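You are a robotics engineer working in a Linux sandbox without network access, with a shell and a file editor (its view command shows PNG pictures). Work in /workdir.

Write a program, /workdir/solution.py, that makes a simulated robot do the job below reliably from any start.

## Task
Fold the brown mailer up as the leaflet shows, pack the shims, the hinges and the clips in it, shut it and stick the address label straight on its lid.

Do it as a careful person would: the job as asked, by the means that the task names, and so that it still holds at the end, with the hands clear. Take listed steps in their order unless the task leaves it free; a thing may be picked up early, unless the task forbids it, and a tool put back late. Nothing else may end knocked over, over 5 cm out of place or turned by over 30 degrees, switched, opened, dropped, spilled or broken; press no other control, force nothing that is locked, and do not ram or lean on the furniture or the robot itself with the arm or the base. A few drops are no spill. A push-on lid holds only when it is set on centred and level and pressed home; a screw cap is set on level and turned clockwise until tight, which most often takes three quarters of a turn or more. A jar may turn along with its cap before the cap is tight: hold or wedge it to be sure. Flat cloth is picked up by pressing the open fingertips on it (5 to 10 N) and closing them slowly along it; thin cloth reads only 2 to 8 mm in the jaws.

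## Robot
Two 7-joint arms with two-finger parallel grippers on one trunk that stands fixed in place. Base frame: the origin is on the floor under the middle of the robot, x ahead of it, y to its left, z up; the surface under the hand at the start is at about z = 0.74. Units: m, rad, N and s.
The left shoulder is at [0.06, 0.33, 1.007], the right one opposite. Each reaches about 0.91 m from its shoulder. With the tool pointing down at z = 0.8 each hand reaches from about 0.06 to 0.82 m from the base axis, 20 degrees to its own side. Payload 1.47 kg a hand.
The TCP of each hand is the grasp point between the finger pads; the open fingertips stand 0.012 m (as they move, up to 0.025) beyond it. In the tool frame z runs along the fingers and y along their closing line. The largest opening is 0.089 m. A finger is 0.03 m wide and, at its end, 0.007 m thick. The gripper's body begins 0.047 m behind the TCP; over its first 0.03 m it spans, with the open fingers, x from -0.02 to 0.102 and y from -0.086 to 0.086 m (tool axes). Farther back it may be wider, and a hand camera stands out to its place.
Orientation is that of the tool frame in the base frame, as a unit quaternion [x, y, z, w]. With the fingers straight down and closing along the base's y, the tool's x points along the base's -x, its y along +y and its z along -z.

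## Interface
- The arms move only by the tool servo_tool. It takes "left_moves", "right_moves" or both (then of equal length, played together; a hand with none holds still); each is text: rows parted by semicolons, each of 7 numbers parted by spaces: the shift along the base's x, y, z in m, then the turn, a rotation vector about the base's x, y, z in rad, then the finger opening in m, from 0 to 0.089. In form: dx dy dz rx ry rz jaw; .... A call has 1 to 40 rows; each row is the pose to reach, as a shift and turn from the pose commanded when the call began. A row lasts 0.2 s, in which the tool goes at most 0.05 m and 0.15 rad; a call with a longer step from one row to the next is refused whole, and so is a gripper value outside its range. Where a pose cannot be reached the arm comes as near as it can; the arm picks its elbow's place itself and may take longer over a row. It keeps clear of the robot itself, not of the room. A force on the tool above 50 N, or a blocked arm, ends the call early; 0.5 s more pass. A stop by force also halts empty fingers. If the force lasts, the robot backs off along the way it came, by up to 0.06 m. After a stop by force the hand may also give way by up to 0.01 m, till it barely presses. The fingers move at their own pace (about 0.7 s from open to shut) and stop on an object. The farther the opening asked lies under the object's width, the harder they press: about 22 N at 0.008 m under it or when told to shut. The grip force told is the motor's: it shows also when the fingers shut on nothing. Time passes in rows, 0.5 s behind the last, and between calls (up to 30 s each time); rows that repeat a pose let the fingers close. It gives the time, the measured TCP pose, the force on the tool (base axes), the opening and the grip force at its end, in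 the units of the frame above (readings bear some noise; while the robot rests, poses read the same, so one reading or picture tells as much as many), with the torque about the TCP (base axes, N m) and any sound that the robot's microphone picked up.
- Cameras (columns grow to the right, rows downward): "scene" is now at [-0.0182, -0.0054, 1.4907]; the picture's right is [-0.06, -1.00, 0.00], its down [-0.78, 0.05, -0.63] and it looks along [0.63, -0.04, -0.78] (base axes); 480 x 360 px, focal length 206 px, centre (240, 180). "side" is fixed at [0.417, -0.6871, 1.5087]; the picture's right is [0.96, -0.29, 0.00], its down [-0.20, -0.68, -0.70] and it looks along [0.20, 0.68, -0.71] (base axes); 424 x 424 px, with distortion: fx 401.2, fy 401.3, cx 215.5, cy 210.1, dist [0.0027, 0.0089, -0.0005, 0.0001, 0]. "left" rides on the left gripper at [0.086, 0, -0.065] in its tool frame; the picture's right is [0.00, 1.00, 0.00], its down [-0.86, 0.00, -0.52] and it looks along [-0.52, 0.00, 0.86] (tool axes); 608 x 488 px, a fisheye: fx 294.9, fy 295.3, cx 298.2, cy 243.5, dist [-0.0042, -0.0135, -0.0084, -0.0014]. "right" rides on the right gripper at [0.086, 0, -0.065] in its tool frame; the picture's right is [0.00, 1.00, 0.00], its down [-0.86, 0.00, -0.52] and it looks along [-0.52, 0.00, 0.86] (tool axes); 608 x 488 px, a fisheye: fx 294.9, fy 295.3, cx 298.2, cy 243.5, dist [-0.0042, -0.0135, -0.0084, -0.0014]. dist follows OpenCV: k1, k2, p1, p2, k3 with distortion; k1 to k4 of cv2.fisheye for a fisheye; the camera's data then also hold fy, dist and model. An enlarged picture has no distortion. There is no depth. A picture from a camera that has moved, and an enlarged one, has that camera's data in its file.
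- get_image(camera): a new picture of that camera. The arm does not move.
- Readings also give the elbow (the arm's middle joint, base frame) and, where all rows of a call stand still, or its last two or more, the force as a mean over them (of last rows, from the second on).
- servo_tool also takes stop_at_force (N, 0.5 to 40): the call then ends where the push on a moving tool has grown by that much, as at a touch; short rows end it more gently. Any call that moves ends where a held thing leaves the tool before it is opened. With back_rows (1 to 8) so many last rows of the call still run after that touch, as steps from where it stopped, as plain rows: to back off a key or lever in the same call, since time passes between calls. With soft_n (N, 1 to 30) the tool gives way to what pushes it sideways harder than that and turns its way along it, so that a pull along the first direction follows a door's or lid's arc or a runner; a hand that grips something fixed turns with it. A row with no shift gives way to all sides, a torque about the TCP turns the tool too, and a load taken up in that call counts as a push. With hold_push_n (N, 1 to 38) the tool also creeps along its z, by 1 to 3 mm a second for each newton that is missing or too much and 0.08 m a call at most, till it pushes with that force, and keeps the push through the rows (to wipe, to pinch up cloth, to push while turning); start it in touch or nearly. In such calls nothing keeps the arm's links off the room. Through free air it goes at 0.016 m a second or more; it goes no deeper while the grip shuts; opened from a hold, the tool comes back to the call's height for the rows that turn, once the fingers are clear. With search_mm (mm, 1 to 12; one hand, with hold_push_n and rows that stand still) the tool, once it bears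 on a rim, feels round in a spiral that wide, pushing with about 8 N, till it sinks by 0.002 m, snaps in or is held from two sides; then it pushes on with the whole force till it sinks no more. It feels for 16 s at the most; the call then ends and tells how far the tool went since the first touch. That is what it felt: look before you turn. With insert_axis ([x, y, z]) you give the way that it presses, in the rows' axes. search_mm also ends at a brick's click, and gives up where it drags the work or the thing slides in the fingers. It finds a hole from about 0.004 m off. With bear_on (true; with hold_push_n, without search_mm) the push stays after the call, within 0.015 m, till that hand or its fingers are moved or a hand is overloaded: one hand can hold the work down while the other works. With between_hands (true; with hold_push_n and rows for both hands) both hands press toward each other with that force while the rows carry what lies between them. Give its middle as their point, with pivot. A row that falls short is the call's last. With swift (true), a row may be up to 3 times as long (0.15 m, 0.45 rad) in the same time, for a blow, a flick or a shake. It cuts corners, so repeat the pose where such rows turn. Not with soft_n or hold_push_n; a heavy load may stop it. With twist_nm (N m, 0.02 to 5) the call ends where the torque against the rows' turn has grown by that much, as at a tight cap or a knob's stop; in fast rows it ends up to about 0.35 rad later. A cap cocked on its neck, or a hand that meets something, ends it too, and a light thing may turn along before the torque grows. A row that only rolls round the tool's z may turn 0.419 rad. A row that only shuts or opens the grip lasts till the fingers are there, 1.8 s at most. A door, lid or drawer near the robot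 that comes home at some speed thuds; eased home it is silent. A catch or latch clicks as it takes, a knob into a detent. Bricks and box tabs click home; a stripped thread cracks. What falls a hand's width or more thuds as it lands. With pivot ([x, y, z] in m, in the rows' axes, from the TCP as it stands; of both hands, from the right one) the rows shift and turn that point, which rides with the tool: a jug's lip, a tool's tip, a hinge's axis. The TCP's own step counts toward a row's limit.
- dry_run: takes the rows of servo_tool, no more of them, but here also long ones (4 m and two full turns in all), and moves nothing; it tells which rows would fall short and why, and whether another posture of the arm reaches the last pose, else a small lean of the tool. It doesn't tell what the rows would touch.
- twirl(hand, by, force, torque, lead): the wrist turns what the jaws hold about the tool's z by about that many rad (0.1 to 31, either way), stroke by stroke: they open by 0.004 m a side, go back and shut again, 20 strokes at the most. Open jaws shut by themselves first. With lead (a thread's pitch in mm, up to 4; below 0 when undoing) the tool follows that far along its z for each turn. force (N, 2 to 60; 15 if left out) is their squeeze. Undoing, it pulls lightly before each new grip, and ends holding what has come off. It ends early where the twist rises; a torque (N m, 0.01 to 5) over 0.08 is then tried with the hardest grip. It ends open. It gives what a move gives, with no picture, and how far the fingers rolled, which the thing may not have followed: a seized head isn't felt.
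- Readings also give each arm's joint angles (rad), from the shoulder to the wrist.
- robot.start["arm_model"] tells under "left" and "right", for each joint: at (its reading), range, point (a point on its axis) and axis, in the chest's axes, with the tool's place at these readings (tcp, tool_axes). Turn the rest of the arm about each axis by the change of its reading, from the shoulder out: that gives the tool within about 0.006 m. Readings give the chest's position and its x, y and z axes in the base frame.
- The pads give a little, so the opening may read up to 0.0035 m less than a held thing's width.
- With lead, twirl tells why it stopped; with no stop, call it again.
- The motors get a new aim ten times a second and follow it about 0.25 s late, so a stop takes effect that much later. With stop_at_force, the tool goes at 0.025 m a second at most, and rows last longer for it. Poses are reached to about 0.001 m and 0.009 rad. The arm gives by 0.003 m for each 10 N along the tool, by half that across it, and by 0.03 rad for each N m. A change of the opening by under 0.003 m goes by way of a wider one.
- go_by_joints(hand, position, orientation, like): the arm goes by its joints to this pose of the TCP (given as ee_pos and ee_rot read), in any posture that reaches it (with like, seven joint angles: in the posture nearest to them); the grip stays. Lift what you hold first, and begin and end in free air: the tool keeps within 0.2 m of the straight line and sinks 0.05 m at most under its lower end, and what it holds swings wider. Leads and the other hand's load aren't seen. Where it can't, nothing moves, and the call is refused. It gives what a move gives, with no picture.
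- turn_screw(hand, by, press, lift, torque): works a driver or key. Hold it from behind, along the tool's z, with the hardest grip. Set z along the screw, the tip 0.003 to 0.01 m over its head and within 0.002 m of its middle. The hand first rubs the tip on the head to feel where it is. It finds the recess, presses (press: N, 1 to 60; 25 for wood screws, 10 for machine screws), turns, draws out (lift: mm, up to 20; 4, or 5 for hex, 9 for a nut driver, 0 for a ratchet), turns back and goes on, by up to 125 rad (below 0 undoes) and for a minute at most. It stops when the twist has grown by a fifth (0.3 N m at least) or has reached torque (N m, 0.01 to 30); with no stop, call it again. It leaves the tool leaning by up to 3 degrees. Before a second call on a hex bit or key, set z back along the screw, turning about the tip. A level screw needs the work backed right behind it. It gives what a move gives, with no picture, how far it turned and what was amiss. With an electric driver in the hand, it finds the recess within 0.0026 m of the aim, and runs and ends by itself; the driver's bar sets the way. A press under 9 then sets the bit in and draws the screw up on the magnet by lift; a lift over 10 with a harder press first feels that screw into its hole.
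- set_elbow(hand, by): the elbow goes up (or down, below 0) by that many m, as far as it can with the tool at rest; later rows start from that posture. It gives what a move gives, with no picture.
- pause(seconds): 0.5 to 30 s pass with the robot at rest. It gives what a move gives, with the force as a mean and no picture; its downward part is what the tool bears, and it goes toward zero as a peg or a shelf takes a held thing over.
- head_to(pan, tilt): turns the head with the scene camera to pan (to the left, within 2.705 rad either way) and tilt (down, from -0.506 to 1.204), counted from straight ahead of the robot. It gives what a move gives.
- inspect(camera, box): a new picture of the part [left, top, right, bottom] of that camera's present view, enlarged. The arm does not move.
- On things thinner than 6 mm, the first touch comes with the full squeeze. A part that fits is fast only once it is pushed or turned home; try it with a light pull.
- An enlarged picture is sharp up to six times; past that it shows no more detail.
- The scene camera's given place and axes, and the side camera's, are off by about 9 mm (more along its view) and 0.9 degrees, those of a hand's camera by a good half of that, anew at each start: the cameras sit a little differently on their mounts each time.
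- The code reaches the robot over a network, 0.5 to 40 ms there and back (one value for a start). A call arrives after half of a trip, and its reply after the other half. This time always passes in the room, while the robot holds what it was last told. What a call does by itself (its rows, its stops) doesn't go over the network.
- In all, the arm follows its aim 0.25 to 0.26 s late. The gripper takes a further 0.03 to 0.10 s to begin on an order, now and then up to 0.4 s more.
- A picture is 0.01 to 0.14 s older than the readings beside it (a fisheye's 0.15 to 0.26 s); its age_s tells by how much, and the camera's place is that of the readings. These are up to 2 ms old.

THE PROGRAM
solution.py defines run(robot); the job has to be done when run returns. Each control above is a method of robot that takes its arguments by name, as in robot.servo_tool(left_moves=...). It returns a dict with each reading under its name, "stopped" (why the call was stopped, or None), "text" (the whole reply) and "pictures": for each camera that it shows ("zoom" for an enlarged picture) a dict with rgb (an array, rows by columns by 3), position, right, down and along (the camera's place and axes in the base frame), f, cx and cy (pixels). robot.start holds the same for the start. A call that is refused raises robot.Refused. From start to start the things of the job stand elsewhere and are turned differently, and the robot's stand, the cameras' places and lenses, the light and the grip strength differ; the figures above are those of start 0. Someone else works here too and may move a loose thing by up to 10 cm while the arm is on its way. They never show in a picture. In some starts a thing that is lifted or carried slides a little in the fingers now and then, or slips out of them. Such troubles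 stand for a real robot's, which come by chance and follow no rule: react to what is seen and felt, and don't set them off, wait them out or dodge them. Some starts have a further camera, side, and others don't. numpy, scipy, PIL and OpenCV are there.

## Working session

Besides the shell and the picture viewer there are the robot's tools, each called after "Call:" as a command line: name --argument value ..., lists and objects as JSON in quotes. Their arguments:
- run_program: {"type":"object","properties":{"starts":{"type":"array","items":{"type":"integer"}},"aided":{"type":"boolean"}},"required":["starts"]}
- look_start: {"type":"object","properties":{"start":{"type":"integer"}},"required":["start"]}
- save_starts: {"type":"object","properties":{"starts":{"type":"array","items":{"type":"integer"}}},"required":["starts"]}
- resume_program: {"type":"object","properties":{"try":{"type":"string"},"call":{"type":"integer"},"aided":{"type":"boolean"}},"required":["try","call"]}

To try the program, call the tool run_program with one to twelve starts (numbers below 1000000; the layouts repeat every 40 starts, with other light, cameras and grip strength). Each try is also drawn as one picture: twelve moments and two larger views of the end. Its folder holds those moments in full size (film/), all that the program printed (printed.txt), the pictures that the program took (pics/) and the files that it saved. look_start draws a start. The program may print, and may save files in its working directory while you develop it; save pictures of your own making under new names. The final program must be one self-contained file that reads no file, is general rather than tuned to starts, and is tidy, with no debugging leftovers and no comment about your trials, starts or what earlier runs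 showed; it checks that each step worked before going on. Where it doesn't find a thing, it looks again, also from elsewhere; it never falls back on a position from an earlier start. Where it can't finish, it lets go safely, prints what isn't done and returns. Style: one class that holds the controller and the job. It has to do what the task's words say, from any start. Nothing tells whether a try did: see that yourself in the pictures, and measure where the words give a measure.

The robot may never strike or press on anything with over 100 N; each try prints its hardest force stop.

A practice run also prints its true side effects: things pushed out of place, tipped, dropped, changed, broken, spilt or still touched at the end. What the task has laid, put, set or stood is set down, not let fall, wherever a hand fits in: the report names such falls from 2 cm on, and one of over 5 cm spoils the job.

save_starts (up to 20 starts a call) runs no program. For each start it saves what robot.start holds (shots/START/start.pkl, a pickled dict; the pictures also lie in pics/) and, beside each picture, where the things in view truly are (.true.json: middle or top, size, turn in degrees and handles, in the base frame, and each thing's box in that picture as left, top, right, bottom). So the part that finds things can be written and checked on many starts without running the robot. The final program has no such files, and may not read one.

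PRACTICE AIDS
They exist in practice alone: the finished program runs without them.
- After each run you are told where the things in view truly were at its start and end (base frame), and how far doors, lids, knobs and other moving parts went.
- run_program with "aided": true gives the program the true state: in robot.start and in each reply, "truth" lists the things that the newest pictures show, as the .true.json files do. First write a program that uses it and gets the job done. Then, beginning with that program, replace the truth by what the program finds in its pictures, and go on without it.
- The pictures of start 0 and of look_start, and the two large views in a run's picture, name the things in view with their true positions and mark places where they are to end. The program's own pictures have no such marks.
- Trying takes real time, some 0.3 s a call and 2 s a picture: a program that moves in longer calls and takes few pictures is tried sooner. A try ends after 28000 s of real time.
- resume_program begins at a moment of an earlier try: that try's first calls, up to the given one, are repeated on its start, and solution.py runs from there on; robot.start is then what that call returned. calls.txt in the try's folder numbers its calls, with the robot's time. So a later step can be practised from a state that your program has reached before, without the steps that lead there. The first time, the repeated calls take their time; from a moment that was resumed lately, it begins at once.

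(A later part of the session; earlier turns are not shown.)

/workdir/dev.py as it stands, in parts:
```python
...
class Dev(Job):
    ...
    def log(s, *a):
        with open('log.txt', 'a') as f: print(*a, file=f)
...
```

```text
truly, at the end (base frame, m): brown mailer middle [0.573, 0.001, 0.742], turned -94.0 degrees; shims middle [0.491, 0.407, 0.748], turned 90.0 degrees; brown mailer inside top [0.577, 0.001, 0.743], turned -94.0 degrees; hinges middle [0.598, 0.386, 0.748], turned -114.0 degrees; clips middle [0.722, 0.357, 0.748], turned -172.0 degrees; address label middle [0.523, -0.455, 0.815], turned -87.0 degrees; brown mailer right wall top middle [0.567, -0.094, 0.814], turned to 89.1 degrees (shut 90.0, open 0.0); brown mailer right front ear middle [0.536, -0.092, 0.776], turned to 89.5 degrees (shut 90.0, open 0.0); brown mailer right inner wall middle [0.567, -0.091, 0.778], turned to 91.3 degrees (shut 90.0, open 0.0); brown mailer right outer wall middle [0.566, -0.097, 0.778], turned to 89.7 degrees (shut 90.0, open 0.0); brown mailer right lid wing middle [0.595, -0.089, 0.867], turned to 88.2 degrees (shut 90.0, open 0.0); brown mailer right back ear middle [0.597, -0.096, 0.776], turned to 89.5 degrees (shut 90.0, open 0.0); brown mailer tuck flap middle [0.628, -0.003, 0.954], turned to 0.7 degrees (shut 90.0, open 0.0); brown mailer front wall middle [0.518, 0.005, 0.777], turned to 91.0 degrees (shut 90.0, open 0.0); brown mailer back wall middle [0.628, -0.003, 0.778], turned to 91.0 degrees (shut 90.0, open 0.0); brown mailer lid middle [0.627, -0.003, 0.867], turned to -1.4 degrees (shut 90.0, open 0.0)
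truly, parts that move: brown mailer front wall turns from 90 (shut) to 0 (open) degrees: 0 at the start, -0.1 to 150.3 on the way, 91 at the end; brown mailer left front ear turns from 90 (shut) to 0 (open) degrees: -0 at the start, -12 to 172 on the way, 89.5 at the end; brown mailer right front ear turns from 90 (shut) to 0 (open) degrees: -0 at the start, -28.6 to 172 on the way, 89.5 at the end; brown mailer left outer wall turns from 90 (shut) to 0 (open) degrees: -0 at the start, -0 to 90.3 on the way, 89.6 at the end; brown mailer left inner wall turns from 90 (shut) to 0 (open) degrees: -0 at the start, -0 to 112 on the way, 89.8 at the end; brown mailer left wall top turns from 90 (shut) to 0 (open) degrees: -0 at the start, -0.4 to 97.6 on the way, 89.6 at the end; brown mailer right outer wall turns from 90 (shut) to 0 (open) degrees: -0 at the start, -0.1 to 90.3 on the way, 89.7 at the end; brown mailer back wall turns from 90 (shut) to 0 (open) degrees: -0 at the start, -0 to 147.9 on the way, 91 at the end
FAIL ['fold', 'pack', 'shut', 'label'] the arm does not get where it should

start 65: the program ran to its end; ended at 365 s after 255 calls; force stops 0; side effects: parcel left front ear is still touched; parcel left back ear is still touched; parcel right side is still touched; parcel right roll is still touched; parcel right inner is still touched; picture: runs/096_start65/film.png
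truly, at the start (base frame, m): brown mailer middle [0.469, -0.057, 0.741], turned -103.0 degrees; shims middle [0.429, 0.242, 0.748], turned -148.0 degrees; brown mailer inside top [0.473, -0.058, 0.743], turned -103.0 degrees; hinges middle [0.653, 0.129, 0.748], turned 76.0 degrees; clips middle [0.605, 0.303, 0.748], turned 81.0 degrees; address label middle [0.581, -0.38, 0.815], turned -107.0 degrees; brown mailer right front ear middle [0.354, -0.154, 0.741], turned to -0.0 degrees (shut 90.0, open 0.0); brown mailer left inner wall middle [0.516, 0.15, 0.741], turned to 0.0 degrees (shut 90.0, open 0.0); brown mailer front wall middle [0.38, -0.037, 0.741], turned to 0.0 degrees (shut 90.0, open 0.0); brown mailer left front ear middle [0.408, 0.08, 0.741], turned to -0.0 degrees (shut 90.0, open 0.0); brown mailer left wall top middle [0.508, 0.113, 0.741], turned to 0.0 degrees (shut 90.0, open 0.0); brown mailer right outer wall middle [0.439, -0.188, 0.741], turned to -0.0 degrees (shut 90.0, open 0.0); brown mailer left outer wall middle [0.499, 0.074, 0.741], turned to -0.0 degrees (shut 90.0, open 0.0); brown mailer right wall top middle [0.43, -0.226, 0.741], turned to 0.0 degrees (shut 90.0, open 0.0); brown mailer right inner wall middle [0.422, -0.264, 0.741], turned to 0.0 degrees (shut 90.0, open 0.0); brown mailer right back ear middle [0.53, -0.194, 0.741], turned to 0.0 degrees (shut 90.0, open 0.0)
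truly, at the end (base frame, m): brown mailer middle [0.501, -0.01, 0.743], turned -93.0 degrees; shims middle [0.429, 0.38, 0.748], turned -180.0 degrees; brown mailer inside top [0.505, -0.01, 0.745], turned -93.0 degrees; hinges middle [0.751, 0.368, 0.748], turned 135.0 degrees; clips middle [0.648, 0.344, 0.748], turned 135.0 degrees; address label middle [0.581, -0.38, 0.815], turned -107.0 degrees; brown mailer right outer wall middle [0.497, -0.108, 0.782], turned to 90.0 degrees (shut 90.0, open 0.0); brown mailer right inner wall middle [0.497, -0.101, 0.784], turned to 111.1 degrees (shut 90.0, open 0.0); brown mailer right front ear middle [0.467, -0.103, 0.779], turned to 89.5 degrees (shut 90.0, open 0.0); brown mailer left front ear middle [0.476, 0.087, 0.776], turned to 89.4 degrees (shut 90.0, open 0.0); brown mailer left back ear middle [0.536, 0.084, 0.776], turned to 89.3 degrees (shut 90.0, open 0.0); brown mailer right back ear middle [0.527, -0.106, 0.779], turned to 89.5 degrees (shut 90.0, open 0.0); brown mailer right wall top middle [0.497, -0.104, 0.819], turned to 69.0 degrees (shut 90.0, open 0.0); brown mailer left outer wall middle [0.507, 0.124, 0.742], turned to 1.4 degrees (shut 90.0, open 0.0); brown mailer left wall top middle [0.509, 0.163, 0.742], turned to -0.3 degrees (shut 90.0, open 0.0); brown mailer front wall middle [0.447, -0.007, 0.779], turned to 91.2 degrees (shut 90.0, open 0.0)
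truly, parts that move: brown mailer right front ear turns from 90 (shut) to 0 (open) degrees: -0 at the start, -37 to 171.5 on the way, 89.5 at the end; brown mailer left inner wall turns from 90 (shut) to 0 (open) degrees: 0 at the start, -0.3 to 0.4 on the way, 0.3 at the end; brown mailer front wall turns from 90 (shut) to 0 (open) degrees: 0 at the start, 0 to 152.3 on the way, 91.2 at the end; brown mailer left front ear turns from 90 (shut) to 0 (open) degrees: -0 at the start, -17.2 to 171.8 on the way, 89.4 at the end; brown mailer left wall top turns from 90 (shut) to 0 (open) degrees: 0 at the start, -0.4 to 0.1 on the way, -0.3 at the end; brown mailer right outer wall turns from 90 (shut) to 0 (open) degrees: -0 at the start, -0 to 90.3 on the way, 90 at the end; brown mailer left outer wall turns from 90 (shut) to 0 (open) degrees: -0 at the start, -0 to 1.7 on the way, 1.4 at the end; brown mailer right wall top turns from 90 (shut) to 0 (open) degrees: 0 at the start, -0.4 to 71 on the way, 69 at the end
FAIL ['fold', 'pack', 'shut', 'label'] the tabs do not click home

start 67: the program ran to its end; ended at 599 s after 415 calls; force stops 0; side effects: none; picture: runs/096_start67/film.png
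truly, at the start (base frame, m): brown mailer middle [0.466, -0.085, 0.741], turned -62.0 degrees; shims middle [0.379, 0.271, 0.748], turned -113.0 degrees; brown mailer inside top [0.47, -0.083, 0.743], turned -62.0 degrees; hinges middle [0.497, 0.292, 0.748], turned 40.0 degrees; clips middle [0.706, 0.235, 0.748], turned 133.0 degrees; address label middle [0.426, -0.425, 0.815], turned -115.0 degrees; brown mailer right front ear middle [0.442, -0.232, 0.741], turned to -0.0 degrees (shut 90.0, open 0.0); brown mailer front wall middle [0.385, -0.127, 0.741], turned to 0.0 degrees (shut 90.0, open 0.0); brown mailer right outer wall middle [0.529, -0.204, 0.741], turned to -0.0 degrees (shut 90.0, open 0.0); brown mailer right wall top middle [0.547, -0.238, 0.741], turned to 0.0 degrees (shut 90.0, open 0.0); brown mailer left inner wall middle [0.367, 0.103, 0.741], turned to 0.0 degrees (shut 90.0, open 0.0); brown mailer left wall top middle [0.385, 0.069, 0.741], turned to 0.0 degrees (shut 90.0, open 0.0); brown mailer right inner wall middle [0.565, -0.273, 0.741], turned to 0.0 degrees (shut 90.0, open 0.0); brown mailer right back ear middle [0.602, -0.148, 0.741], turned to 0.0 degrees (shut 90.0, open 0.0); brown mailer back wall middle [0.547, -0.042, 0.741], turned to -0.0 degrees (shut 90.0, open 0.0); brown mailer left front ear middle [0.33, -0.021, 0.741], turned to -0.0 degrees (shut 90.0, open 0.0)
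truly, at the end (base frame, m): brown mailer middle [0.571, -0.009, 0.741], turned -98.0 degrees; shims middle [0.575, -0.01, 0.751], turned -98.0 degrees; brown mailer inside top [0.575, -0.009, 0.743], turned -98.0 degrees; hinges middle [0.575, -0.01, 0.767], turned -99.0 degrees; clips middle [0.575, -0.011, 0.783], turned 81.0 degrees; address label middle [0.568, -0.029, 0.813], turned -97.0 degrees; brown mailer left wall top middle [0.585, 0.085, 0.814], turned to 88.9 degrees (shut 90.0, open 0.0); brown mailer left outer wall middle [0.586, 0.089, 0.778], turned to 89.6 degrees (shut 90.0, open 0.0); brown mailer left lid wing middle [0.586, 0.077, 0.785], turned to 89.2 degrees (shut 90.0, open 0.0); brown mailer left inner wall middle [0.585, 0.082, 0.778], turned to 90.5 degrees (shut 90.0, open 0.0); brown mailer left front ear middle [0.554, 0.09, 0.776], turned to 89.5 degrees (shut 90.0, open 0.0); brown mailer left back ear middle [0.615, 0.081, 0.776], turned to 89.5 degrees (shut 90.0, open 0.0); brown mailer lid middle [0.572, -0.009, 0.811], turned to 91.7 degrees (shut 90.0, open 0.0); brown mailer back wall middle [0.626, -0.017, 0.778], turned to 90.8 degrees (shut 90.0, open 0.0); brown mailer front wall middle [0.516, -0.001, 0.777], turned to 89.2 degrees (shut 90.0, open 0.0); brown mailer tuck flap middle [0.519, -0.001, 0.776], turned to 87.9 degrees (shut 90.0, open 0.0)
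truly, parts that move: brown mailer right front ear turns from 90 (shut) to 0 (open) degrees: -0 at the start, -36.6 to 171.9 on the way, 89.5 at the end; brown mailer front wall turns from 90 (shut) to 0 (open) degrees: 0 at the start, 0 to 152.5 on the way, 89.2 at the end; brown mailer right outer wall turns from 90 (shut) to 0 (open) degrees: -0 at the start, -0 to 90.3 on the way, 89.6 at the end; brown mailer right wall top turns from 90 (shut) to 0 (open) degrees: 0 at the start, -0.7 to 98.4 on the way, 85.4 at the end; brown mailer left inner wall turns from 90 (shut) to 0 (open) degrees: 0 at the start, 0 to 109.6 on the way, 90.5 at the end; brown mailer left wall top turns from 90 (shut) to 0 (open) degrees: 0 at the start, -0.4 to 98 on the way, 88.9 at the end; brown mailer right inner wall turns from 90 (shut) to 0 (open) degrees: 0 at the start, -0.5 to 109.2 on the way, 94 at the end; brown mailer right back ear turns from 90 (shut) to 0 (open) degrees: 0 at the start, -21.7 to 166.4 on the way, 89.5 at the end

start 68: the program ran to its end; ended at 558 s after 361 calls; force stops 0; side effects: parcel label is still touched; picture: runs/096_start68/film.png
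truly, at the start (base frame, m): brown mailer middle [0.542, 0.037, 0.741], turned -64.0 degrees; shims middle [0.672, 0.441, 0.748], turned 62.0 degrees; brown mailer inside top [0.545, 0.039, 0.743], turned -64.0 degrees; hinges middle [0.681, 0.318, 0.748], turned -178.0 degrees; clips middle [0.45, 0.326, 0.748], turned -125.0 degrees; address label middle [0.527, -0.366, 0.815], turned -89.0 degrees; brown mailer right front ear middle [0.514, -0.11, 0.741], turned to -0.0 degrees (shut 90.0, open 0.0); brown mailer left inner wall middle [0.447, 0.227, 0.741], turned to 0.0 degrees (shut 90.0, open 0.0); brown mailer front wall middle [0.46, -0.004, 0.741], turned to 0.0 degrees (shut 90.0, open 0.0); brown mailer left wall top middle [0.464, 0.193, 0.741], turned to 0.0 degrees (shut 90.0, open 0.0); brown mailer right outer wall middle [0.601, -0.083, 0.741], turned to -0.0 degrees (shut 90.0, open 0.0); brown mailer right wall top middle [0.619, -0.119, 0.741], turned to 0.0 degrees (shut 90.0, open 0.0); brown mailer left back ear middle [0.569, 0.184, 0.741], turned to 0.0 degrees (shut 90.0, open 0.0); brown mailer left outer wall middle [0.482, 0.157, 0.741], turned to -0.0 degrees (shut 90.0, open 0.0); brown mailer right inner wall middle [0.636, -0.153, 0.741], turned to 0.0 degrees (shut 90.0, open 0.0); brown mailer left lid wing middle [0.653, 0.219, 0.741], turned to 0.0 degrees (shut 90.0, open 0.0)
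truly, at the end (base frame, m): brown mailer middle [0.571, 0.025, 0.741], turned -96.0 degrees; shims middle [0.576, 0.026, 0.751], turned 84.0 degrees; brown mailer inside top [0.575, 0.025, 0.743], turned -96.0 degrees; hinges middle [0.575, 0.024, 0.767], turned 84.0 degrees; clips middle [0.576, 0.025, 0.783], turned -96.0 degrees; address label middle [0.526, -0.106, 0.926], turned -74.0 degrees; brown mailer right wall top middle [0.562, -0.069, 0.814], turned to 84.9 degrees (shut 90.0, open 0.0); brown mailer right lid wing middle [0.565, -0.062, 0.785], turned to 89.2 degrees (shut 90.0, open 0.0); brown mailer right outer wall middle [0.561, -0.073, 0.778], turned to 89.6 degrees (shut 90.0, open 0.0); brown mailer right front ear middle [0.53, -0.066, 0.776], turned to 89.5 degrees (shut 90.0, open 0.0); brown mailer right inner wall middle [0.562, -0.066, 0.779], turned to 94.5 degrees (shut 90.0, open 0.0); brown mailer right back ear middle [0.592, -0.072, 0.776], turned to 89.5 degrees (shut 90.0, open 0.0); brown mailer lid middle [0.572, 0.025, 0.811], turned to 92.0 degrees (shut 90.0, open 0.0); brown mailer left wall top middle [0.581, 0.12, 0.814], turned to 89.8 degrees (shut 90.0, open 0.0); brown mailer front wall middle [0.515, 0.031, 0.777], turned to 89.2 degrees (shut 90.0, open 0.0); brown mailer tuck flap middle [0.519, 0.031, 0.776], turned to 87.6 degrees (shut 90.0, open 0.0)
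truly, parts that move: brown mailer right front ear turns from 90 (shut) to 0 (open) degrees: -0 at the start, -27.8 to 167.4 on the way, 89.5 at the end; brown mailer left inner wall turns from 90 (shut) to 0 (open) degrees: 0 at the start, 0 to 110.5 on the way, 89.6 at the end; brown mailer front wall turns from 90 (shut) to 0 (open) degrees: 0 at the start, 0 to 149.5 on the way, 89.2 at the end; brown mailer left wall top turns from 90 (shut) to 0 (open) degrees: 0 at the start, -0.4 to 98.2 on the way, 89.8 at the end; brown mailer right outer wall turns from 90 (shut) to 0 (open) degrees: -0 at the start, -0 to 90.3 on the way, 89.6 at the end; brown mailer right wall top turns from 90 (shut) to 0 (open) degrees: 0 at the start, -0.4 to 98.3 on the way, 84.9 at the end; brown mailer left back ear turns from 90 (shut) to 0 (open) degrees: 0 at the start, -21.5 to 161.6 on the way, 89.5 at the end; brown mailer left outer wall turns from 90 (shut) to 0 (open) degrees: -0 at the start, -0 to 90.3 on the way, 89.6 at the end
FAIL ['label'] the arm does not get where it should

start 69: the program ran to its end; ended at 347 s after 257 calls; force stops 0; side effects: parcel left front ear is still touched; parcel left back ear is still touched; parcel right side is still touched; parcel right roll is still touched; parcel right inner is still touched; picture: runs/096_start69/film.png
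truly, at the start (base frame, m): brown mailer middle [0.442, -0.034, 0.741], turned -101.0 degrees; shims middle [0.419, 0.238, 0.748], turned 65.0 degrees; brown mailer inside top [0.446, -0.035, 0.743], turned -101.0 degrees; hinges middle [0.698, 0.33, 0.748], turned 118.0 degrees; clips middle [0.468, 0.387, 0.748], turned 31.0 degrees; address label middle [0.426, -0.371, 0.815], turned -121.0 degrees; brown mailer right outer wall middle [0.415, -0.166, 0.741], turned to -0.0 degrees (shut 90.0, open 0.0); brown mailer right wall top middle [0.408, -0.204, 0.741], turned to 0.0 degrees (shut 90.0, open 0.0); brown mailer right back ear middle [0.507, -0.169, 0.741], turned to 0.0 degrees (shut 90.0, open 0.0); brown mailer right inner wall middle [0.4, -0.242, 0.741], turned to 0.0 degrees (shut 90.0, open 0.0); brown mailer right front ear middle [0.33, -0.134, 0.741], turned to -0.0 degrees (shut 90.0, open 0.0); brown mailer back wall middle [0.532, -0.052, 0.741], turned to -0.0 degrees (shut 90.0, open 0.0); brown mailer front wall middle [0.352, -0.016, 0.741], turned to -0.0 degrees (shut 90.0, open 0.0); brown mailer right lid wing middle [0.597, -0.181, 0.741], turned to 0.0 degrees (shut 90.0, open 0.0); brown mailer lid middle [0.62, -0.07, 0.741], turned to -0.0 degrees (shut 90.0, open 0.0); label feeder middle [0.468, -0.395, 0.777], turned -121.0 degrees
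truly, at the end (base frame, m): brown mailer middle [0.491, 0.026, 0.744], turned -87.0 degrees; shims middle [0.353, 0.418, 0.748], turned 90.0 degrees; brown mailer inside top [0.495, 0.027, 0.745], turned -87.0 degrees; hinges middle [0.698, 0.33, 0.748], turned 118.0 degrees; clips middle [0.472, 0.413, 0.748], turned 0.0 degrees; address label middle [0.426, -0.371, 0.815], turned -121.0 degrees; brown mailer right outer wall middle [0.496, -0.071, 0.782], turned to 90.0 degrees (shut 90.0, open 0.0); brown mailer right inner wall middle [0.495, -0.065, 0.784], turned to 110.7 degrees (shut 90.0, open 0.0); brown mailer left front ear middle [0.456, 0.12, 0.776], turned to 90.0 degrees (shut 90.0, open 0.0); brown mailer right front ear middle [0.466, -0.069, 0.78], turned to 89.5 degrees (shut 90.0, open 0.0); brown mailer right back ear middle [0.526, -0.066, 0.78], turned to 89.5 degrees (shut 90.0, open 0.0); brown mailer left back ear middle [0.516, 0.123, 0.776], turned to 89.9 degrees (shut 90.0, open 0.0); brown mailer right wall top middle [0.496, -0.067, 0.819], turned to 69.4 degrees (shut 90.0, open 0.0); brown mailer left outer wall middle [0.484, 0.161, 0.742], turned to 1.5 degrees (shut 90.0, open 0.0); brown mailer left wall top middle [0.482, 0.2, 0.742], turned to -0.2 degrees (shut 90.0, open 0.0); brown mailer right lid wing middle [0.548, -0.082, 0.871], turned to 1.3 degrees (shut 90.0, open 0.0)
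truly, parts that move: brown mailer right outer wall turns from 90 (shut) to 0 (open) degrees: -0 at the start, -0 to 90.3 on the way, 90 at the end; brown mailer right wall top turns from 90 (shut) to 0 (open) degrees: 0 at the start, -0.5 to 98.3 on the way, 69.4 at the end; brown mailer right back ear turns from 90 (shut) to 0 (open) degrees: 0 at the start, -22.7 to 165.3 on the way, 89.5 at the end; brown mailer right inner wall turns from 90 (shut) to 0 (open) degrees: 0 at the start, -0.3 to 110.9 on the way, 110.7 at the end; brown mailer right front ear turns from 90 (shut) to 0 (open) degrees: -0 at the start, -36.6 to 168.9 on the way, 89.5 at the end; brown mailer back wall turns from 90 (shut) to 0 (open) degrees: -0 at the start, -0 to 147.9 on the way, 89.9 at the end; brown mailer front wall turns from 90 (shut) to 0 (open) degrees: -0 at the start, -0 to 152.6 on the way, 86 at the end; brown mailer right lid wing turns from 90 (shut) to 0 (open) degrees: 0 at the start, 0 to 3.5 on the way, 1.3 at the end
FAIL ['fold', 'pack', 'shut', 'label'] the tabs do not click home

start 70: the program ran to its end; ended at 583 s after 381 calls; force stops 0; side effects: none; picture: runs/096_start70/film.png
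truly, at the start (base frame, m): brown mailer middle [0.504, 0.07, 0.741], turned -114.0 degrees; shims middle [0.442, 0.437, 0.748], turned 84.0 degrees; brown mailer inside top [0.508, 0.069, 0.743], turned -114.0 degrees; hinges middle [0.698, 0.267, 0.748], turned -72.0 degrees; clips middle [0.603, 0.381, 0.748], turned -88.0 degrees; address label middle [0.591, -0.349, 0.815], turned -67.0 degrees; brown mailer right front ear middle [0.373, -0.002, 0.741], turned to -0.0 degrees (shut 90.0, open 0.0); brown mailer right outer wall middle [0.449, -0.052, 0.741], turned to -0.0 degrees (shut 90.0, open 0.0); brown mailer right wall top middle [0.432, -0.088, 0.741], turned to 0.0 degrees (shut 90.0, open 0.0); brown mailer right inner wall middle [0.417, -0.123, 0.741], turned to 0.0 degrees (shut 90.0, open 0.0); brown mailer front wall middle [0.421, 0.108, 0.741], turned to 0.0 degrees (shut 90.0, open 0.0); brown mailer right back ear middle [0.537, -0.076, 0.741], turned to 0.0 degrees (shut 90.0, open 0.0); brown mailer left front ear middle [0.471, 0.217, 0.741], turned to -0.0 degrees (shut 90.0, open 0.0); brown mailer back wall middle [0.588, 0.033, 0.741], turned to -0.0 degrees (shut 90.0, open 0.0); brown mailer right lid wing middle [0.622, -0.108, 0.741], turned to 0.0 degrees (shut 90.0, open 0.0); brown mailer left wall top middle [0.576, 0.229, 0.741], turned to 0.0 degrees (shut 90.0, open 0.0)
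truly, at the end (base frame, m): brown mailer middle [0.571, 0.053, 0.741], turned -79.0 degrees; shims middle [0.575, 0.053, 0.751], turned 101.0 degrees; brown mailer inside top [0.575, 0.054, 0.743], turned -79.0 degrees; hinges middle [0.575, 0.052, 0.767], turned -79.0 degrees; clips middle [0.576, 0.052, 0.783], turned -79.0 degrees; address label middle [0.58, 0.032, 0.813], turned -78.0 degrees; brown mailer left wall top middle [0.552, 0.147, 0.814], turned to 90.2 degrees (shut 90.0, open 0.0); brown mailer left outer wall middle [0.552, 0.15, 0.778], turned to 89.6 degrees (shut 90.0, open 0.0); brown mailer left lid wing middle [0.556, 0.14, 0.785], turned to 89.2 degrees (shut 90.0, open 0.0); brown mailer left inner wall middle [0.553, 0.143, 0.778], turned to 89.3 degrees (shut 90.0, open 0.0); brown mailer left back ear middle [0.582, 0.153, 0.776], turned to 89.5 degrees (shut 90.0, open 0.0); brown mailer left front ear middle [0.522, 0.141, 0.776], turned to 89.5 degrees (shut 90.0, open 0.0); brown mailer lid middle [0.572, 0.054, 0.811], turned to 92.0 degrees (shut 90.0, open 0.0); brown mailer back wall middle [0.625, 0.064, 0.778], turned to 90.5 degrees (shut 90.0, open 0.0); brown mailer tuck flap middle [0.519, 0.043, 0.776], turned to 87.6 degrees (shut 90.0, open 0.0); brown mailer front wall middle [0.516, 0.043, 0.777], turned to 89.2 degrees (shut 90.0, open 0.0)
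truly, parts that move: brown mailer right front ear turns from 90 (shut) to 0 (open) degrees: -0 at the start, -29.2 to 170.9 on the way, 89.5 at the end; brown mailer right outer wall turns from 90 (shut) to 0 (open) degrees: -0 at the start, -0 to 90.3 on the way, 89.6 at the end; brown mailer right wall top turns from 90 (shut) to 0 (open) degrees: 0 at the start, -0.5 to 98.3 on the way, 85.4 at the end; brown mailer right inner wall turns from 90 (shut) to 0 (open) degrees: 0 at the start, -0.5 to 109.1 on the way, 94 at the end; brown mailer front wall turns from 90 (shut) to 0 (open) degrees: 0 at the start, -0.1 to 151 on the way, 89.2 at the end; brown mailer right back ear turns from 90 (shut) to 0 (open) degrees: 0 at the start, -22 to 164.4 on the way, 89.5 at the end; brown mailer left front ear turns from 90 (shut) to 0 (open) degrees: -0 at the start, -12.9 to 166.7 on the way, 89.5 at the end; brown mailer back wall turns from 90 (shut) to 0 (open) degrees: -0 at the start, -0 to 147.8 on the way, 90.5 at the end

start 74: the program ran to its end; ended at 591 s after 398 calls; force stops 0; side effects: none; picture: runs/096_start74/film.png
truly, at the start (base frame, m): brown mailer middle [0.472, 0.008, 0.741], turned -87.0 degrees; shims middle [0.44, 0.359, 0.748], turned -11.0 degrees; brown mailer inside top [0.476, 0.008, 0.743], turned -87.0 degrees; hinges middle [0.766, 0.353, 0.748], turned 0.0 degrees; clips middle [0.625, 0.335, 0.748], turned -27.0 degrees; address label middle [0.536, -0.358, 0.815], turned -79.0 degrees; brown mailer left inner wall middle [0.462, 0.22, 0.741], turned to 0.0 degrees (shut 90.0, open 0.0); brown mailer left wall top middle [0.464, 0.182, 0.741], turned to 0.0 degrees (shut 90.0, open 0.0);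 brown mailer left outer wall middle [0.465, 0.142, 0.741], turned to -0.0 degrees (shut 90.0, open 0.0); brown mailer right outer wall middle [0.479, -0.126, 0.741], turned to -0.0 degrees (shut 90.0, open 0.0); brown mailer right wall top middle [0.481, -0.166, 0.741], turned to 0.0 degrees (shut 90.0, open 0.0); brown mailer right front ear middle [0.388, -0.116, 0.741], turned to -0.0 degrees (shut 90.0, open 0.0); brown mailer left front ear middle [0.376, 0.123, 0.741], turned to -0.0 degrees (shut 90.0, open 0.0); brown mailer right inner wall middle [0.482, -0.204, 0.741], turned to 0.0 degrees (shut 90.0, open 0.0); brown mailer left back ear middle [0.556, 0.132, 0.741], turned to 0.0 degrees (shut 90.0, open 0.0); brown mailer right back ear middle [0.568, -0.107, 0.741], turned to 0.0 degrees (shut 90.0, open 0.0)
truly, at the end (base frame, m): brown mailer middle [0.571, 0.061, 0.741], turned -78.0 degrees; shims middle [0.575, 0.061, 0.751], turned -78.0 degrees; brown mailer inside top [0.575, 0.062, 0.743], turned -78.0 degrees; hinges middle [0.575, 0.06, 0.767], turned -78.0 degrees; clips middle [0.575, 0.06, 0.783], turned -79.0 degrees; address label middle [0.578, 0.037, 0.813], turned -78.0 degrees; brown mailer left wall top middle [0.551, 0.154, 0.814], turned to 85.4 degrees (shut 90.0, open 0.0); brown mailer left outer wall middle [0.551, 0.157, 0.778], turned to 89.6 degrees (shut 90.0, open 0.0); brown mailer left lid wing middle [0.556, 0.147, 0.785], turned to 89.2 degrees (shut 90.0, open 0.0); brown mailer left inner wall middle [0.552, 0.15, 0.779], turned to 94.0 degrees (shut 90.0, open 0.0); brown mailer left back ear middle [0.581, 0.16, 0.776], turned to 89.5 degrees (shut 90.0, open 0.0); brown mailer left front ear middle [0.521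, 0.147, 0.776], turned to 89.5 degrees (shut 90.0, open 0.0); brown mailer lid middle [0.572, 0.061, 0.811], turned to 92.3 degrees (shut 90.0, open 0.0); brown mailer back wall middle [0.625, 0.072, 0.778], turned to 90.1 degrees (shut 90.0, open 0.0); brown mailer tuck flap middle [0.52, 0.05, 0.776], turned to 87.2 degrees (shut 90.0, open 0.0); brown mailer front wall middle [0.516, 0.049, 0.777], turned to 89.2 degrees (shut 90.0, open 0.0)
truly, parts that move: brown mailer left inner wall turns from 90 (shut) to 0 (open) degrees: 0 at the start, 0 to 109.4 on the way, 94 at the end; brown mailer left wall top turns from 90 (shut) to 0 (open) degrees: 0 at the start, -0.4 to 97.9 on the way, 85.4 at the end; brown mailer left outer wall turns from 90 (shut) to 0 (open) degrees: -0 at the start, -0 to 90.3 on the way, 89.6 at the end; brown mailer right outer wall turns from 90 (shut) to 0 (open) degrees: -0 at the start, -0 to 90.3 on the way, 89.7 at the end; brown mailer right wall top turns from 90 (shut) to 0 (open) degrees: 0 at the start, -0.4 to 98 on the way, 81.5 at the end; brown mailer right front ear turns from 90 (shut) to 0 (open) degrees: -0 at the start, -31.1 to 169.6 on the way, 89.5 at the end; brown mailer left front ear turns from 90 (shut) to 0 (open) degrees: -0 at the start, -14.2 to 166 on the way, 89.5 at the end; brown mailer right inner wall turns from 90 (shut) to 0 (open) degrees: 0 at the start, -0.1 to 109.5 on the way, 97.8 at the end
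```

```bash
cd /workdir; cat > sum.sh <<'EOF'
#!/bin/bash
# sum.sh RUN: one line per start
for d in runs/$1_*; do echo "${d#runs/} $(grep -E '^shut' $d/log.txt | grep -oE 'li=[0-9]+' | tr '\n' ' ')| $(grep -E '^laid' $d/log.txt | grep -oE '^laid \[[^]]*\]' | tr '\n' ' ')| $(grep -E '^label ' $d/log.txt | grep -oE 'label \[.*') | caught $(grep -c '^caught' $d/log.txt) rock $(grep -c '^rocked' $d/log.txt) latch $(grep -c '^rolled.* [lr] .*in=\|^palm.* c[01] ' $d/log.txt) picks $(grep -c '^picked' $d/log.txt) $(grep -E '^\[' $d/log.txt | cut -c1-200)"; done
EOF
chmod +x sum.sh; ./sum.sh 096
```

```text
096_start58 li=92 | |  | caught 0 rock 0 latch 3 picks 5 ['guarded:1345', 'work:1244', 'f:1369', 'close:1215', 'go:1319', 'go:226', 'play:273'] RuntimeError('the arm does not get where it should')
096_start59 li=92 | laid [-0.1  0.3  0.5] | label [19, 2, 73] y1 t2 | caught 0 rock 0 latch 3 picks 5 
096_start60 li=92 | laid [-3.   0.6  1.8] | label [21, -1, 73] y2 t2 | caught 0 rock 0 latch 4 picks 6 
096_start63 li=92 | laid [-1.3 -3.5  1.4] | label [24, -1, 73] y1 t2 | caught 0 rock 0 latch 3 picks 5 
096_start64 | |  | caught 0 rock 0 latch 5 picks 1 ['guarded:1345', 'work:1242', 'f:1369', 'fold_lid:1200', 'f:1369', 'crease_tuck:902', 'go:1319', 'go:226', 'play:273'] RuntimeError('the arm does not get where it should')
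096_start65 | |  | caught 0 rock 0 latch 27 picks 3 ['guarded:1345', 'work:1241', 'f:1369', 'fold_sides:1184', 'latch:855', 'tries:128'] RuntimeError('the tabs do not click home')
096_start67 li=92 | laid [-1.8 -0.2  1.5] | label [20, -2, 73] y2 t2 | caught 0 rock 0 latch 3 picks 6 
096_start68 li=92 | |  | caught 0 rock 0 latch 4 picks 5 ['guarded:1345', 'work:1245', 'f:1369', 'stick_label:1102', 'lay_label:1078', 'go:1319', 'go:226', 'play:273'] RuntimeError('the arm does not get where it should')
096_start69 | |  | caught 0 rock 0 latch 28 picks 2 ['guarded:1345', 'work:1241', 'f:1369', 'fold_sides:1184', 'latch:855', 'tries:128'] RuntimeError('the tabs do not click home')
096_start70 li=92 | laid [ 2.3 -0.8 -0.5] | label [22, 3, 73] y1 t2 | caught 0 rock 0 latch 3 picks 5 
096_start74 li=92 | laid [-0.3 -4.9  1.2] | label [24, 0, 73] y0 t2 | caught 0 rock 0 latch 6 picks 5 
096_start88 li=91 | |  | caught 1 rock 0 latch 3 picks 6 ['guarded:1345', 'work:1245', 'f:1369', 'stick_label:1102', 'lay_label:1078', 'go:1319', 'go:226', 'play:273'] RuntimeError('the arm does not get where it should')
```

```bash
cd /workdir; c() { sed -E 's/ t[0-9]+ / /; s/\[.(right|left) hand out of reach[^]]*\]//' | cut -c1-${1:-150}; }; for s in 58 68 88; do echo == $s; tail -14 runs/096_start$s/log.txt | uniq -w 100 | grep -v guarded | c; done; echo == 64;  grep -E "see (blank|strips|tray)" runs/096_start64/log.txt | cut -c1-50 | uniq -f3 | tr '\n' ';'; tail -4 runs/096_start64/log.txt | c
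```

```text
== 58
off r 5.0 -5.9 104.4 0 -15 -0 F[1,1,2] J[0.7,0.9,0.1] b(-1,-0 y-0 t0) li=63 tuF=108 Rliwi=89 Rto=85 Lliwi=89 Rin=94
down r 4.6 -24.5 82.4 0 -15 -0 F[1,1,2] J[0.7,0.8,0.1] b(-0,-1 y-0 t0) li=84 tuF=95 Rto=85 Rliwi=89 Rin=94
pressed r 4.5 -23.9 72.7 0 -15 0 F[3,-5,13] J[0.8,0.8,0.0] b(-0,-1 y-0 t0) li=92 tuF=87 Rto=85 Rliwi=89 Rin=94
shut  b(-0,-1 y-0 t0) li=92 Rto=85 tuF=87 Rliwi=89 Rin=94 Lliwi=89
   !   w 11 (row 11: joint 6, 7 at its end (1 is at the shoulder); short by 0.02 m and 0.087 rad)
   !   w 1 (row 1: joint 6, 7 at its end (1 is at the shoulder); short by 0.019 m and 0.087 rad)
FAIL l 237.3 -136.4 189.6 -89 -2 8 F[1,0,0] J[2.0,-1.7,-3.1] b(-0,-1 y-0 t0) Rto=85 Rliwi=89 Rin=94 li=92 tuF=87
FAIL r 157.0 -0.6 189.4 83 -14 -0 F[0,1,1] J[0.3,1.0,1.5] b(-0,-1 y-0 t0) Rto=85 Rliwi=89 Rin=94 li=92 tuF=87
== 68
lifted r 29.5 -21.1 91.6 56 -16 67 F[1,-1,-1] J[0.4,-0.8,-1.0] b(-390,51 y-7 t0) label [-1, 1, 88] y-1 t11
up r 31.5 -20.8 220.5 70 -0 0 F[1,0,0] J[2.2,-1.6,-1.4] b(-390,51 y-7 t0) label [11, -29, 189] y20 t90
   see label 0.37 [499, -378, -69] err -153.1 156.7 8.7
   see box 0.96 [571, 25, -96] err 1.7 -0.3 0.2
   !   ow 10 (row 10: joint 1, 6 at its end (1 is at the shoulder); short by 0.03 m and 0.017 rad)
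   !   ow 1 (row 1: joint 1, 6 at its end (1 is at the shoulder); short by 0.027 m and 0.017 rad)
FAIL l 288.4 -66.5 196.1 -68 -0 0 F[0,0,0] J[0.0,1.1,-1.3] b(-0,-2 y-0 t0) label [135, -33, 186] y22 t89
FAIL r 155.4 -25.6 217.5 68 -1 1 F[1,0,0] J[2.2,-1.6,-0.9] b(-0,-2 y-0 t0) label [135, -33, 186] y22 t89
== 88
lifted r 28.8 -28.4 89.8 31 -41 43 F[1,0,0] J[2.6,0.3,-2.2] b(-371,-139 y30 t0) label [1, 0, 87] y1 t8
up r 30.2 -26.7 219.8 40 -0 0 F[0,1,0] J[2.6,-1.3,-1.5] b(-371,-139 y30 t0) label [32, -24, 178] y51 t91
   see label 0.27 [436, -394, -75] err -90.7 130.0 22.3
   see box 0.99 [572, 3, -95] err 2.3 -0.7 -0.1
   !   ow 10 (row 10: joint 1, 6 at its end (1 is at the shoulder); short by 0.023 m and 0.035 rad)
   !   ow 1 (row 1: joint 1, 6 at its end (1 is at the shoulder); short by 0.016 m and 0.035 rad)
FAIL l 253.2 -17.7 179.1 -82 0 -0 F[-1,0,0] J[0.2,1.1,-1.5] b(-0,-2 y0 t0) label [121, -43, 176] y43 t89
FAIL r 118.0 -45.6 216.7 46 -1 1 F[0,-1,0] J[2.1,-1.7,-1.3] b(-0,-2 y0 t0) label [121, -43, 176] y43 t89
== 64
   see blank 0.94 [579, -105, -57] err 14.2 1.7 -0;   see blank 0.93 [579, -105, -57] err 0.5 0.2 0.6;   see blank 0.68 [579, -105, -57] err 0.4 0.3 0.6;   see blank 0.93 [547, -45, -84] err 0.2 0.2 0.3;   see blank 0.78 [547, -45, -84] err 0.3 0.3 0.3;   see blank 0.83 [514, -1, -89] err -0.7 0.4 0.7;   see strips 0.43 [525, -1, -88] err 5.3 5.0 -1.7;   see strips 0.71 [523, 0, -88] err -0.3 0.2 0.4;   see strips 0.72 [523, 0, -88] err 0.1 0.5 0.3;   see strips 0.74 [547, 2, -90] err -0.2 0.1 0.2;   see strips 1.00 [548, 2, -89] err -0.0 -0.4 -0.;   see strips 0.82 [570, 1, -93] err -0.1 0.4 -0.1;   see strips 1.00 [569, 1, -94] err -0.4 0.0 0.6;   see strips 0.85 [570, 1, -94] err 0.6 0.7 0.3;   see strips 0.83 [572, 2, -94] err 0.8 0.6 -0.0;   see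 strips 1.00 [572, 3, -94] err 0.2 -0.2 -0.3;   see strips 0.83 [573, 3, -94] err 0.3 -0.7 -0.2;   see strips 0.83 [576, 3, -94] err -0.2 -0.9 0.3;   see strips 1.00 [576, 3, -94] err -0.2 0.3 0.3;   see strips 0.96 [577, 2, -94] err 0.2 0.2 0.1;   see strips 0.50 [576, 0, -94] err 0.4 0.8 0.1;   see tray 0.99 [573, -1, -94] err 2.1 0.3 0.3;   !   w 1 (row 1: joint 1 at its end (1 is at the shoulder); short by 0.02 m and 0.017 rad)
['guarded:1345', 'work:1242', 'f:1369', 'fold_lid:1200', 'f:1369', 'crease_tuck:902', 'go:1319', 'go:226', 'play:273'] RuntimeError('the arm does not 
FAIL l 44.4 50.9 272.1 -90 -0 0 F[0,0,0] J[-1.1,1.8,-0.8] b(-2,-2 y-0 t0) Rliwi=88
FAIL r 93.9 -21.7 58.0 -180 0 25 F[0,1,0] J[-0.4,0.2,-2.1] b(-2,-2 y-0 t0) Rliwi=88
```

```bash
cd /workdir && c() { sed -E 's/ t[0-9]+ / /; s/ J\[[^]]*\]//; s/ [LR][FB]=[0-9]+//g; s/ (li|L[a-z]+|Rliwi)=[0-9-]+//g' | cut -c1-${1:-130}; }; for s in 65 69 67; do echo == $s; sed -n '/^nearly square/,/^rolled/p' runs/096_start$s/log.txt | head -22 | c; done
```

```text
== 65
nearly square l 97.4 -1.6 9.6 -180 0 6 F[2,1,6] b(-3,-1 y0 t0) Rin=7 Rto=14 Rou=81
over r 54.8 1.7 83.9 -180 -18 7 F[1,0,2] b(-2,-2 y0 t0) Rto=66 Rin=15
between r 56.0 -0.1 52.1 -180 -11 7 F[-1,-1,1] b(-2,-2 y0 t0) Rto=69 Rin=59
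drawn l 95.3 -0.9 8.9 -180 0 6 F[1,-7,14] b(-0,-2 y0 t0) Rto=69 Rin=57
low w38.2 r 64.6 -0.6 12.2 -180 -5 7 F[0,-2,6] b(-0,-1 y0 t0) Rin=87 Rto=71
squeezed w9.1 r 94.5 -0.4 12.6 -180 0 7 F[-1,1,-3] b(-0,-1 y-1 t1) Rin=111 Rto=69
square l 95.5 0.7 8.5 -180 -0 7 F[1,-1,20] b(-0,0 y-1 t1) Rin=111 Rto=69
palm w9.3 c0 r 94.8 -0.4 9.3 -180 -1 7 F[-2,2,10] b(-0,-1 y-1 t0) Rin=111 Rto=69
palm w9.3 c0 r 94.8 -0.6 8.8 -180 -1 7 F[-1,-1,21] b(-0,-1 y-1 t0) Rin=111 Rto=69
palm w9.3 c0 r 94.5 -1.0 8.6 -180 -1 7 F[-1,2,26] b(-0,-1 y-1 t0) Rin=111 Rto=69
palm w9.3 c0 r 94.4 -1.2 8.3 -180 -1 7 F[-2,3,32] b(-0,-1 y-1 t0) Rin=110 Rto=69
palm w9.3 c0 r 94.4 -1.4 8.1 -180 -1 7 F[0,0,36] b(-0,-1 y-1 t0) Rin=110 Rto=70
palm w10.0 c0 r 94.3 -1.3 8.0 -180 -1 7 F[-1,4,40] b(-0,-1 y-1 t0) Rin=110 Rto=70
rolled r 94.5 -1.4 8.2 -180 -1 6 F[3,2,7] b(-0,-1 y-1 t0) Rin=110 Rto=70
== 69
nearly square l 95.6 -0.9 12.5 -180 -0 6 F[1,2,10] b(-1,-2 y-0 t0) Rin=6 Rto=14 Rou=81 F=86 B=86
over r 55.7 -1.1 85.1 -180 -18 7 F[1,0,1] b(-1,-2 y-0 t0) Rto=69 Rin=11
between r 55.7 0.9 52.2 -180 -10 7 F[-1,0,1] b(-1,-2 y-0 t0) Rto=98 Rin=26
drawn l 95.6 -1.2 9.2 -180 -0 6 F[2,-1,11] b(-1,-2 y-0 t0) Rto=98 Rin=26
low w37.5 r 63.0 0.0 10.4 -180 -5 7 F[0,-3,4] b(-1,-2 y-0 t0) Rin=60 Rto=98
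squeezed w9.5 r 95.7 1.0 11.2 -180 0 7 F[0,-1,1] b(1,-3 y-0 t0) Rin=111 Rto=69
square l 94.5 -1.8 7.6 -180 -1 6 F[0,-4,21] b(1,-3 y-0 t0) Rin=111 Rto=69
palm w9.5 c0 r 95.6 0.7 9.7 -180 0 7 F[1,3,11] b(1,-3 y-0 t0) Rin=111 Rto=69
palm w9.5 c0 r 95.6 0.4 9.3 -180 0 7 F[-1,3,20] b(1,-3 y-0 t0) Rin=111 Rto=69
palm w9.5 c0 r 95.7 0.3 8.7 -180 -0 7 F[-3,5,24] b(1,-3 y-0 t0) Rin=111 Rto=70
palm w9.5 c0 r 95.6 0.1 8.4 -180 -0 7 F[0,6,30] b(1,-3 y-0 t0) Rin=110 Rto=70
palm w9.5 c0 r 95.6 -0.1 8.2 -180 -0 7 F[0,4,35] b(1,-3 y-0 t0) Rin=110 Rto=70
palm w9.9 c0 r 95.6 -0.3 8.2 -180 -0 7 F[0,7,40] b(1,-3 y-0 t0) Rin=109 Rto=70
rolled r 95.9 -0.6 8.4 -180 0 7 F[4,0,9] b(1,-3 y-0 t0) Rin=110 Rto=70
== 67
nearly square l 96.3 -0.1 12.5 -180 0 7 F[0,5,9] b(-1,-1 y-0 t0) Rin=6 Rto=14 F=87 Rou=81 B=86
over r 54.7 0.9 84.8 -180 -18 7 F[2,0,1] b(-2,-3 y-0 t0) Rto=68 Rin=12
between r 56.7 1.7 52.3 -180 -10 7 F[-1,-2,2] b(-2,-3 y-0 t0) Rto=98 Rin=26
drawn l 96.5 -2.0 11.0 -180 0 7 F[0,2,7] b(-2,-3 y-0 t0) Rto=98 Rin=26
low w37.9 r 65.1 0.6 10.5 -180 -5 7 F[-2,1,0] b(-1,-3 y-0 t0) Rin=61 Rto=98 B=87
squeezed w9.5 r 95.2 0.9 11.5 -180 -0 7 F[0,-1,0] b(-0,-3 y-0 t0) Rin=109 Rto=71
square l 94.7 -2.8 7.6 -180 -0 6 F[1,-9,22] b(-0,-3 y-0 t0) Rin=109 Rto=71
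palm w9.5 c0 r 94.9 -0.2 8.6 -180 -0 7 F[-3,2,10] b(-0,-3 y-0 t0) Rin=104 Rto=76
   ! ['heard: click, click']  
palm w9.5 c2 r 95.0 -0.5 7.5 -180 -0 7 F[-2,2,18] b(-0,-3 y-0 t0) Rin=99 Rto=82
palm w9.5 c2 r 95.0 -0.6 7.2 -180 -0 7 F[-1,2,25] b(-0,-3 y-0 t0) Rin=98 Rto=82
palm w9.5 c2 r 95.1 -0.9 6.7 -180 -0 6 F[-3,3,29] b(-0,-3 y-0 t0) Rin=95 Rto=85
palm w9.5 c2 r 95.1 -1.0 6.4 -180 -0 6 F[-2,4,34] b(-0,-3 y-0 t0) Rin=94 Rto=87
rolled r 95.2 -1.2 6.5 -180 -0 6 F[2,3,6] b(-0,-3 y-0 t0) Rin=93 Rto=87
```

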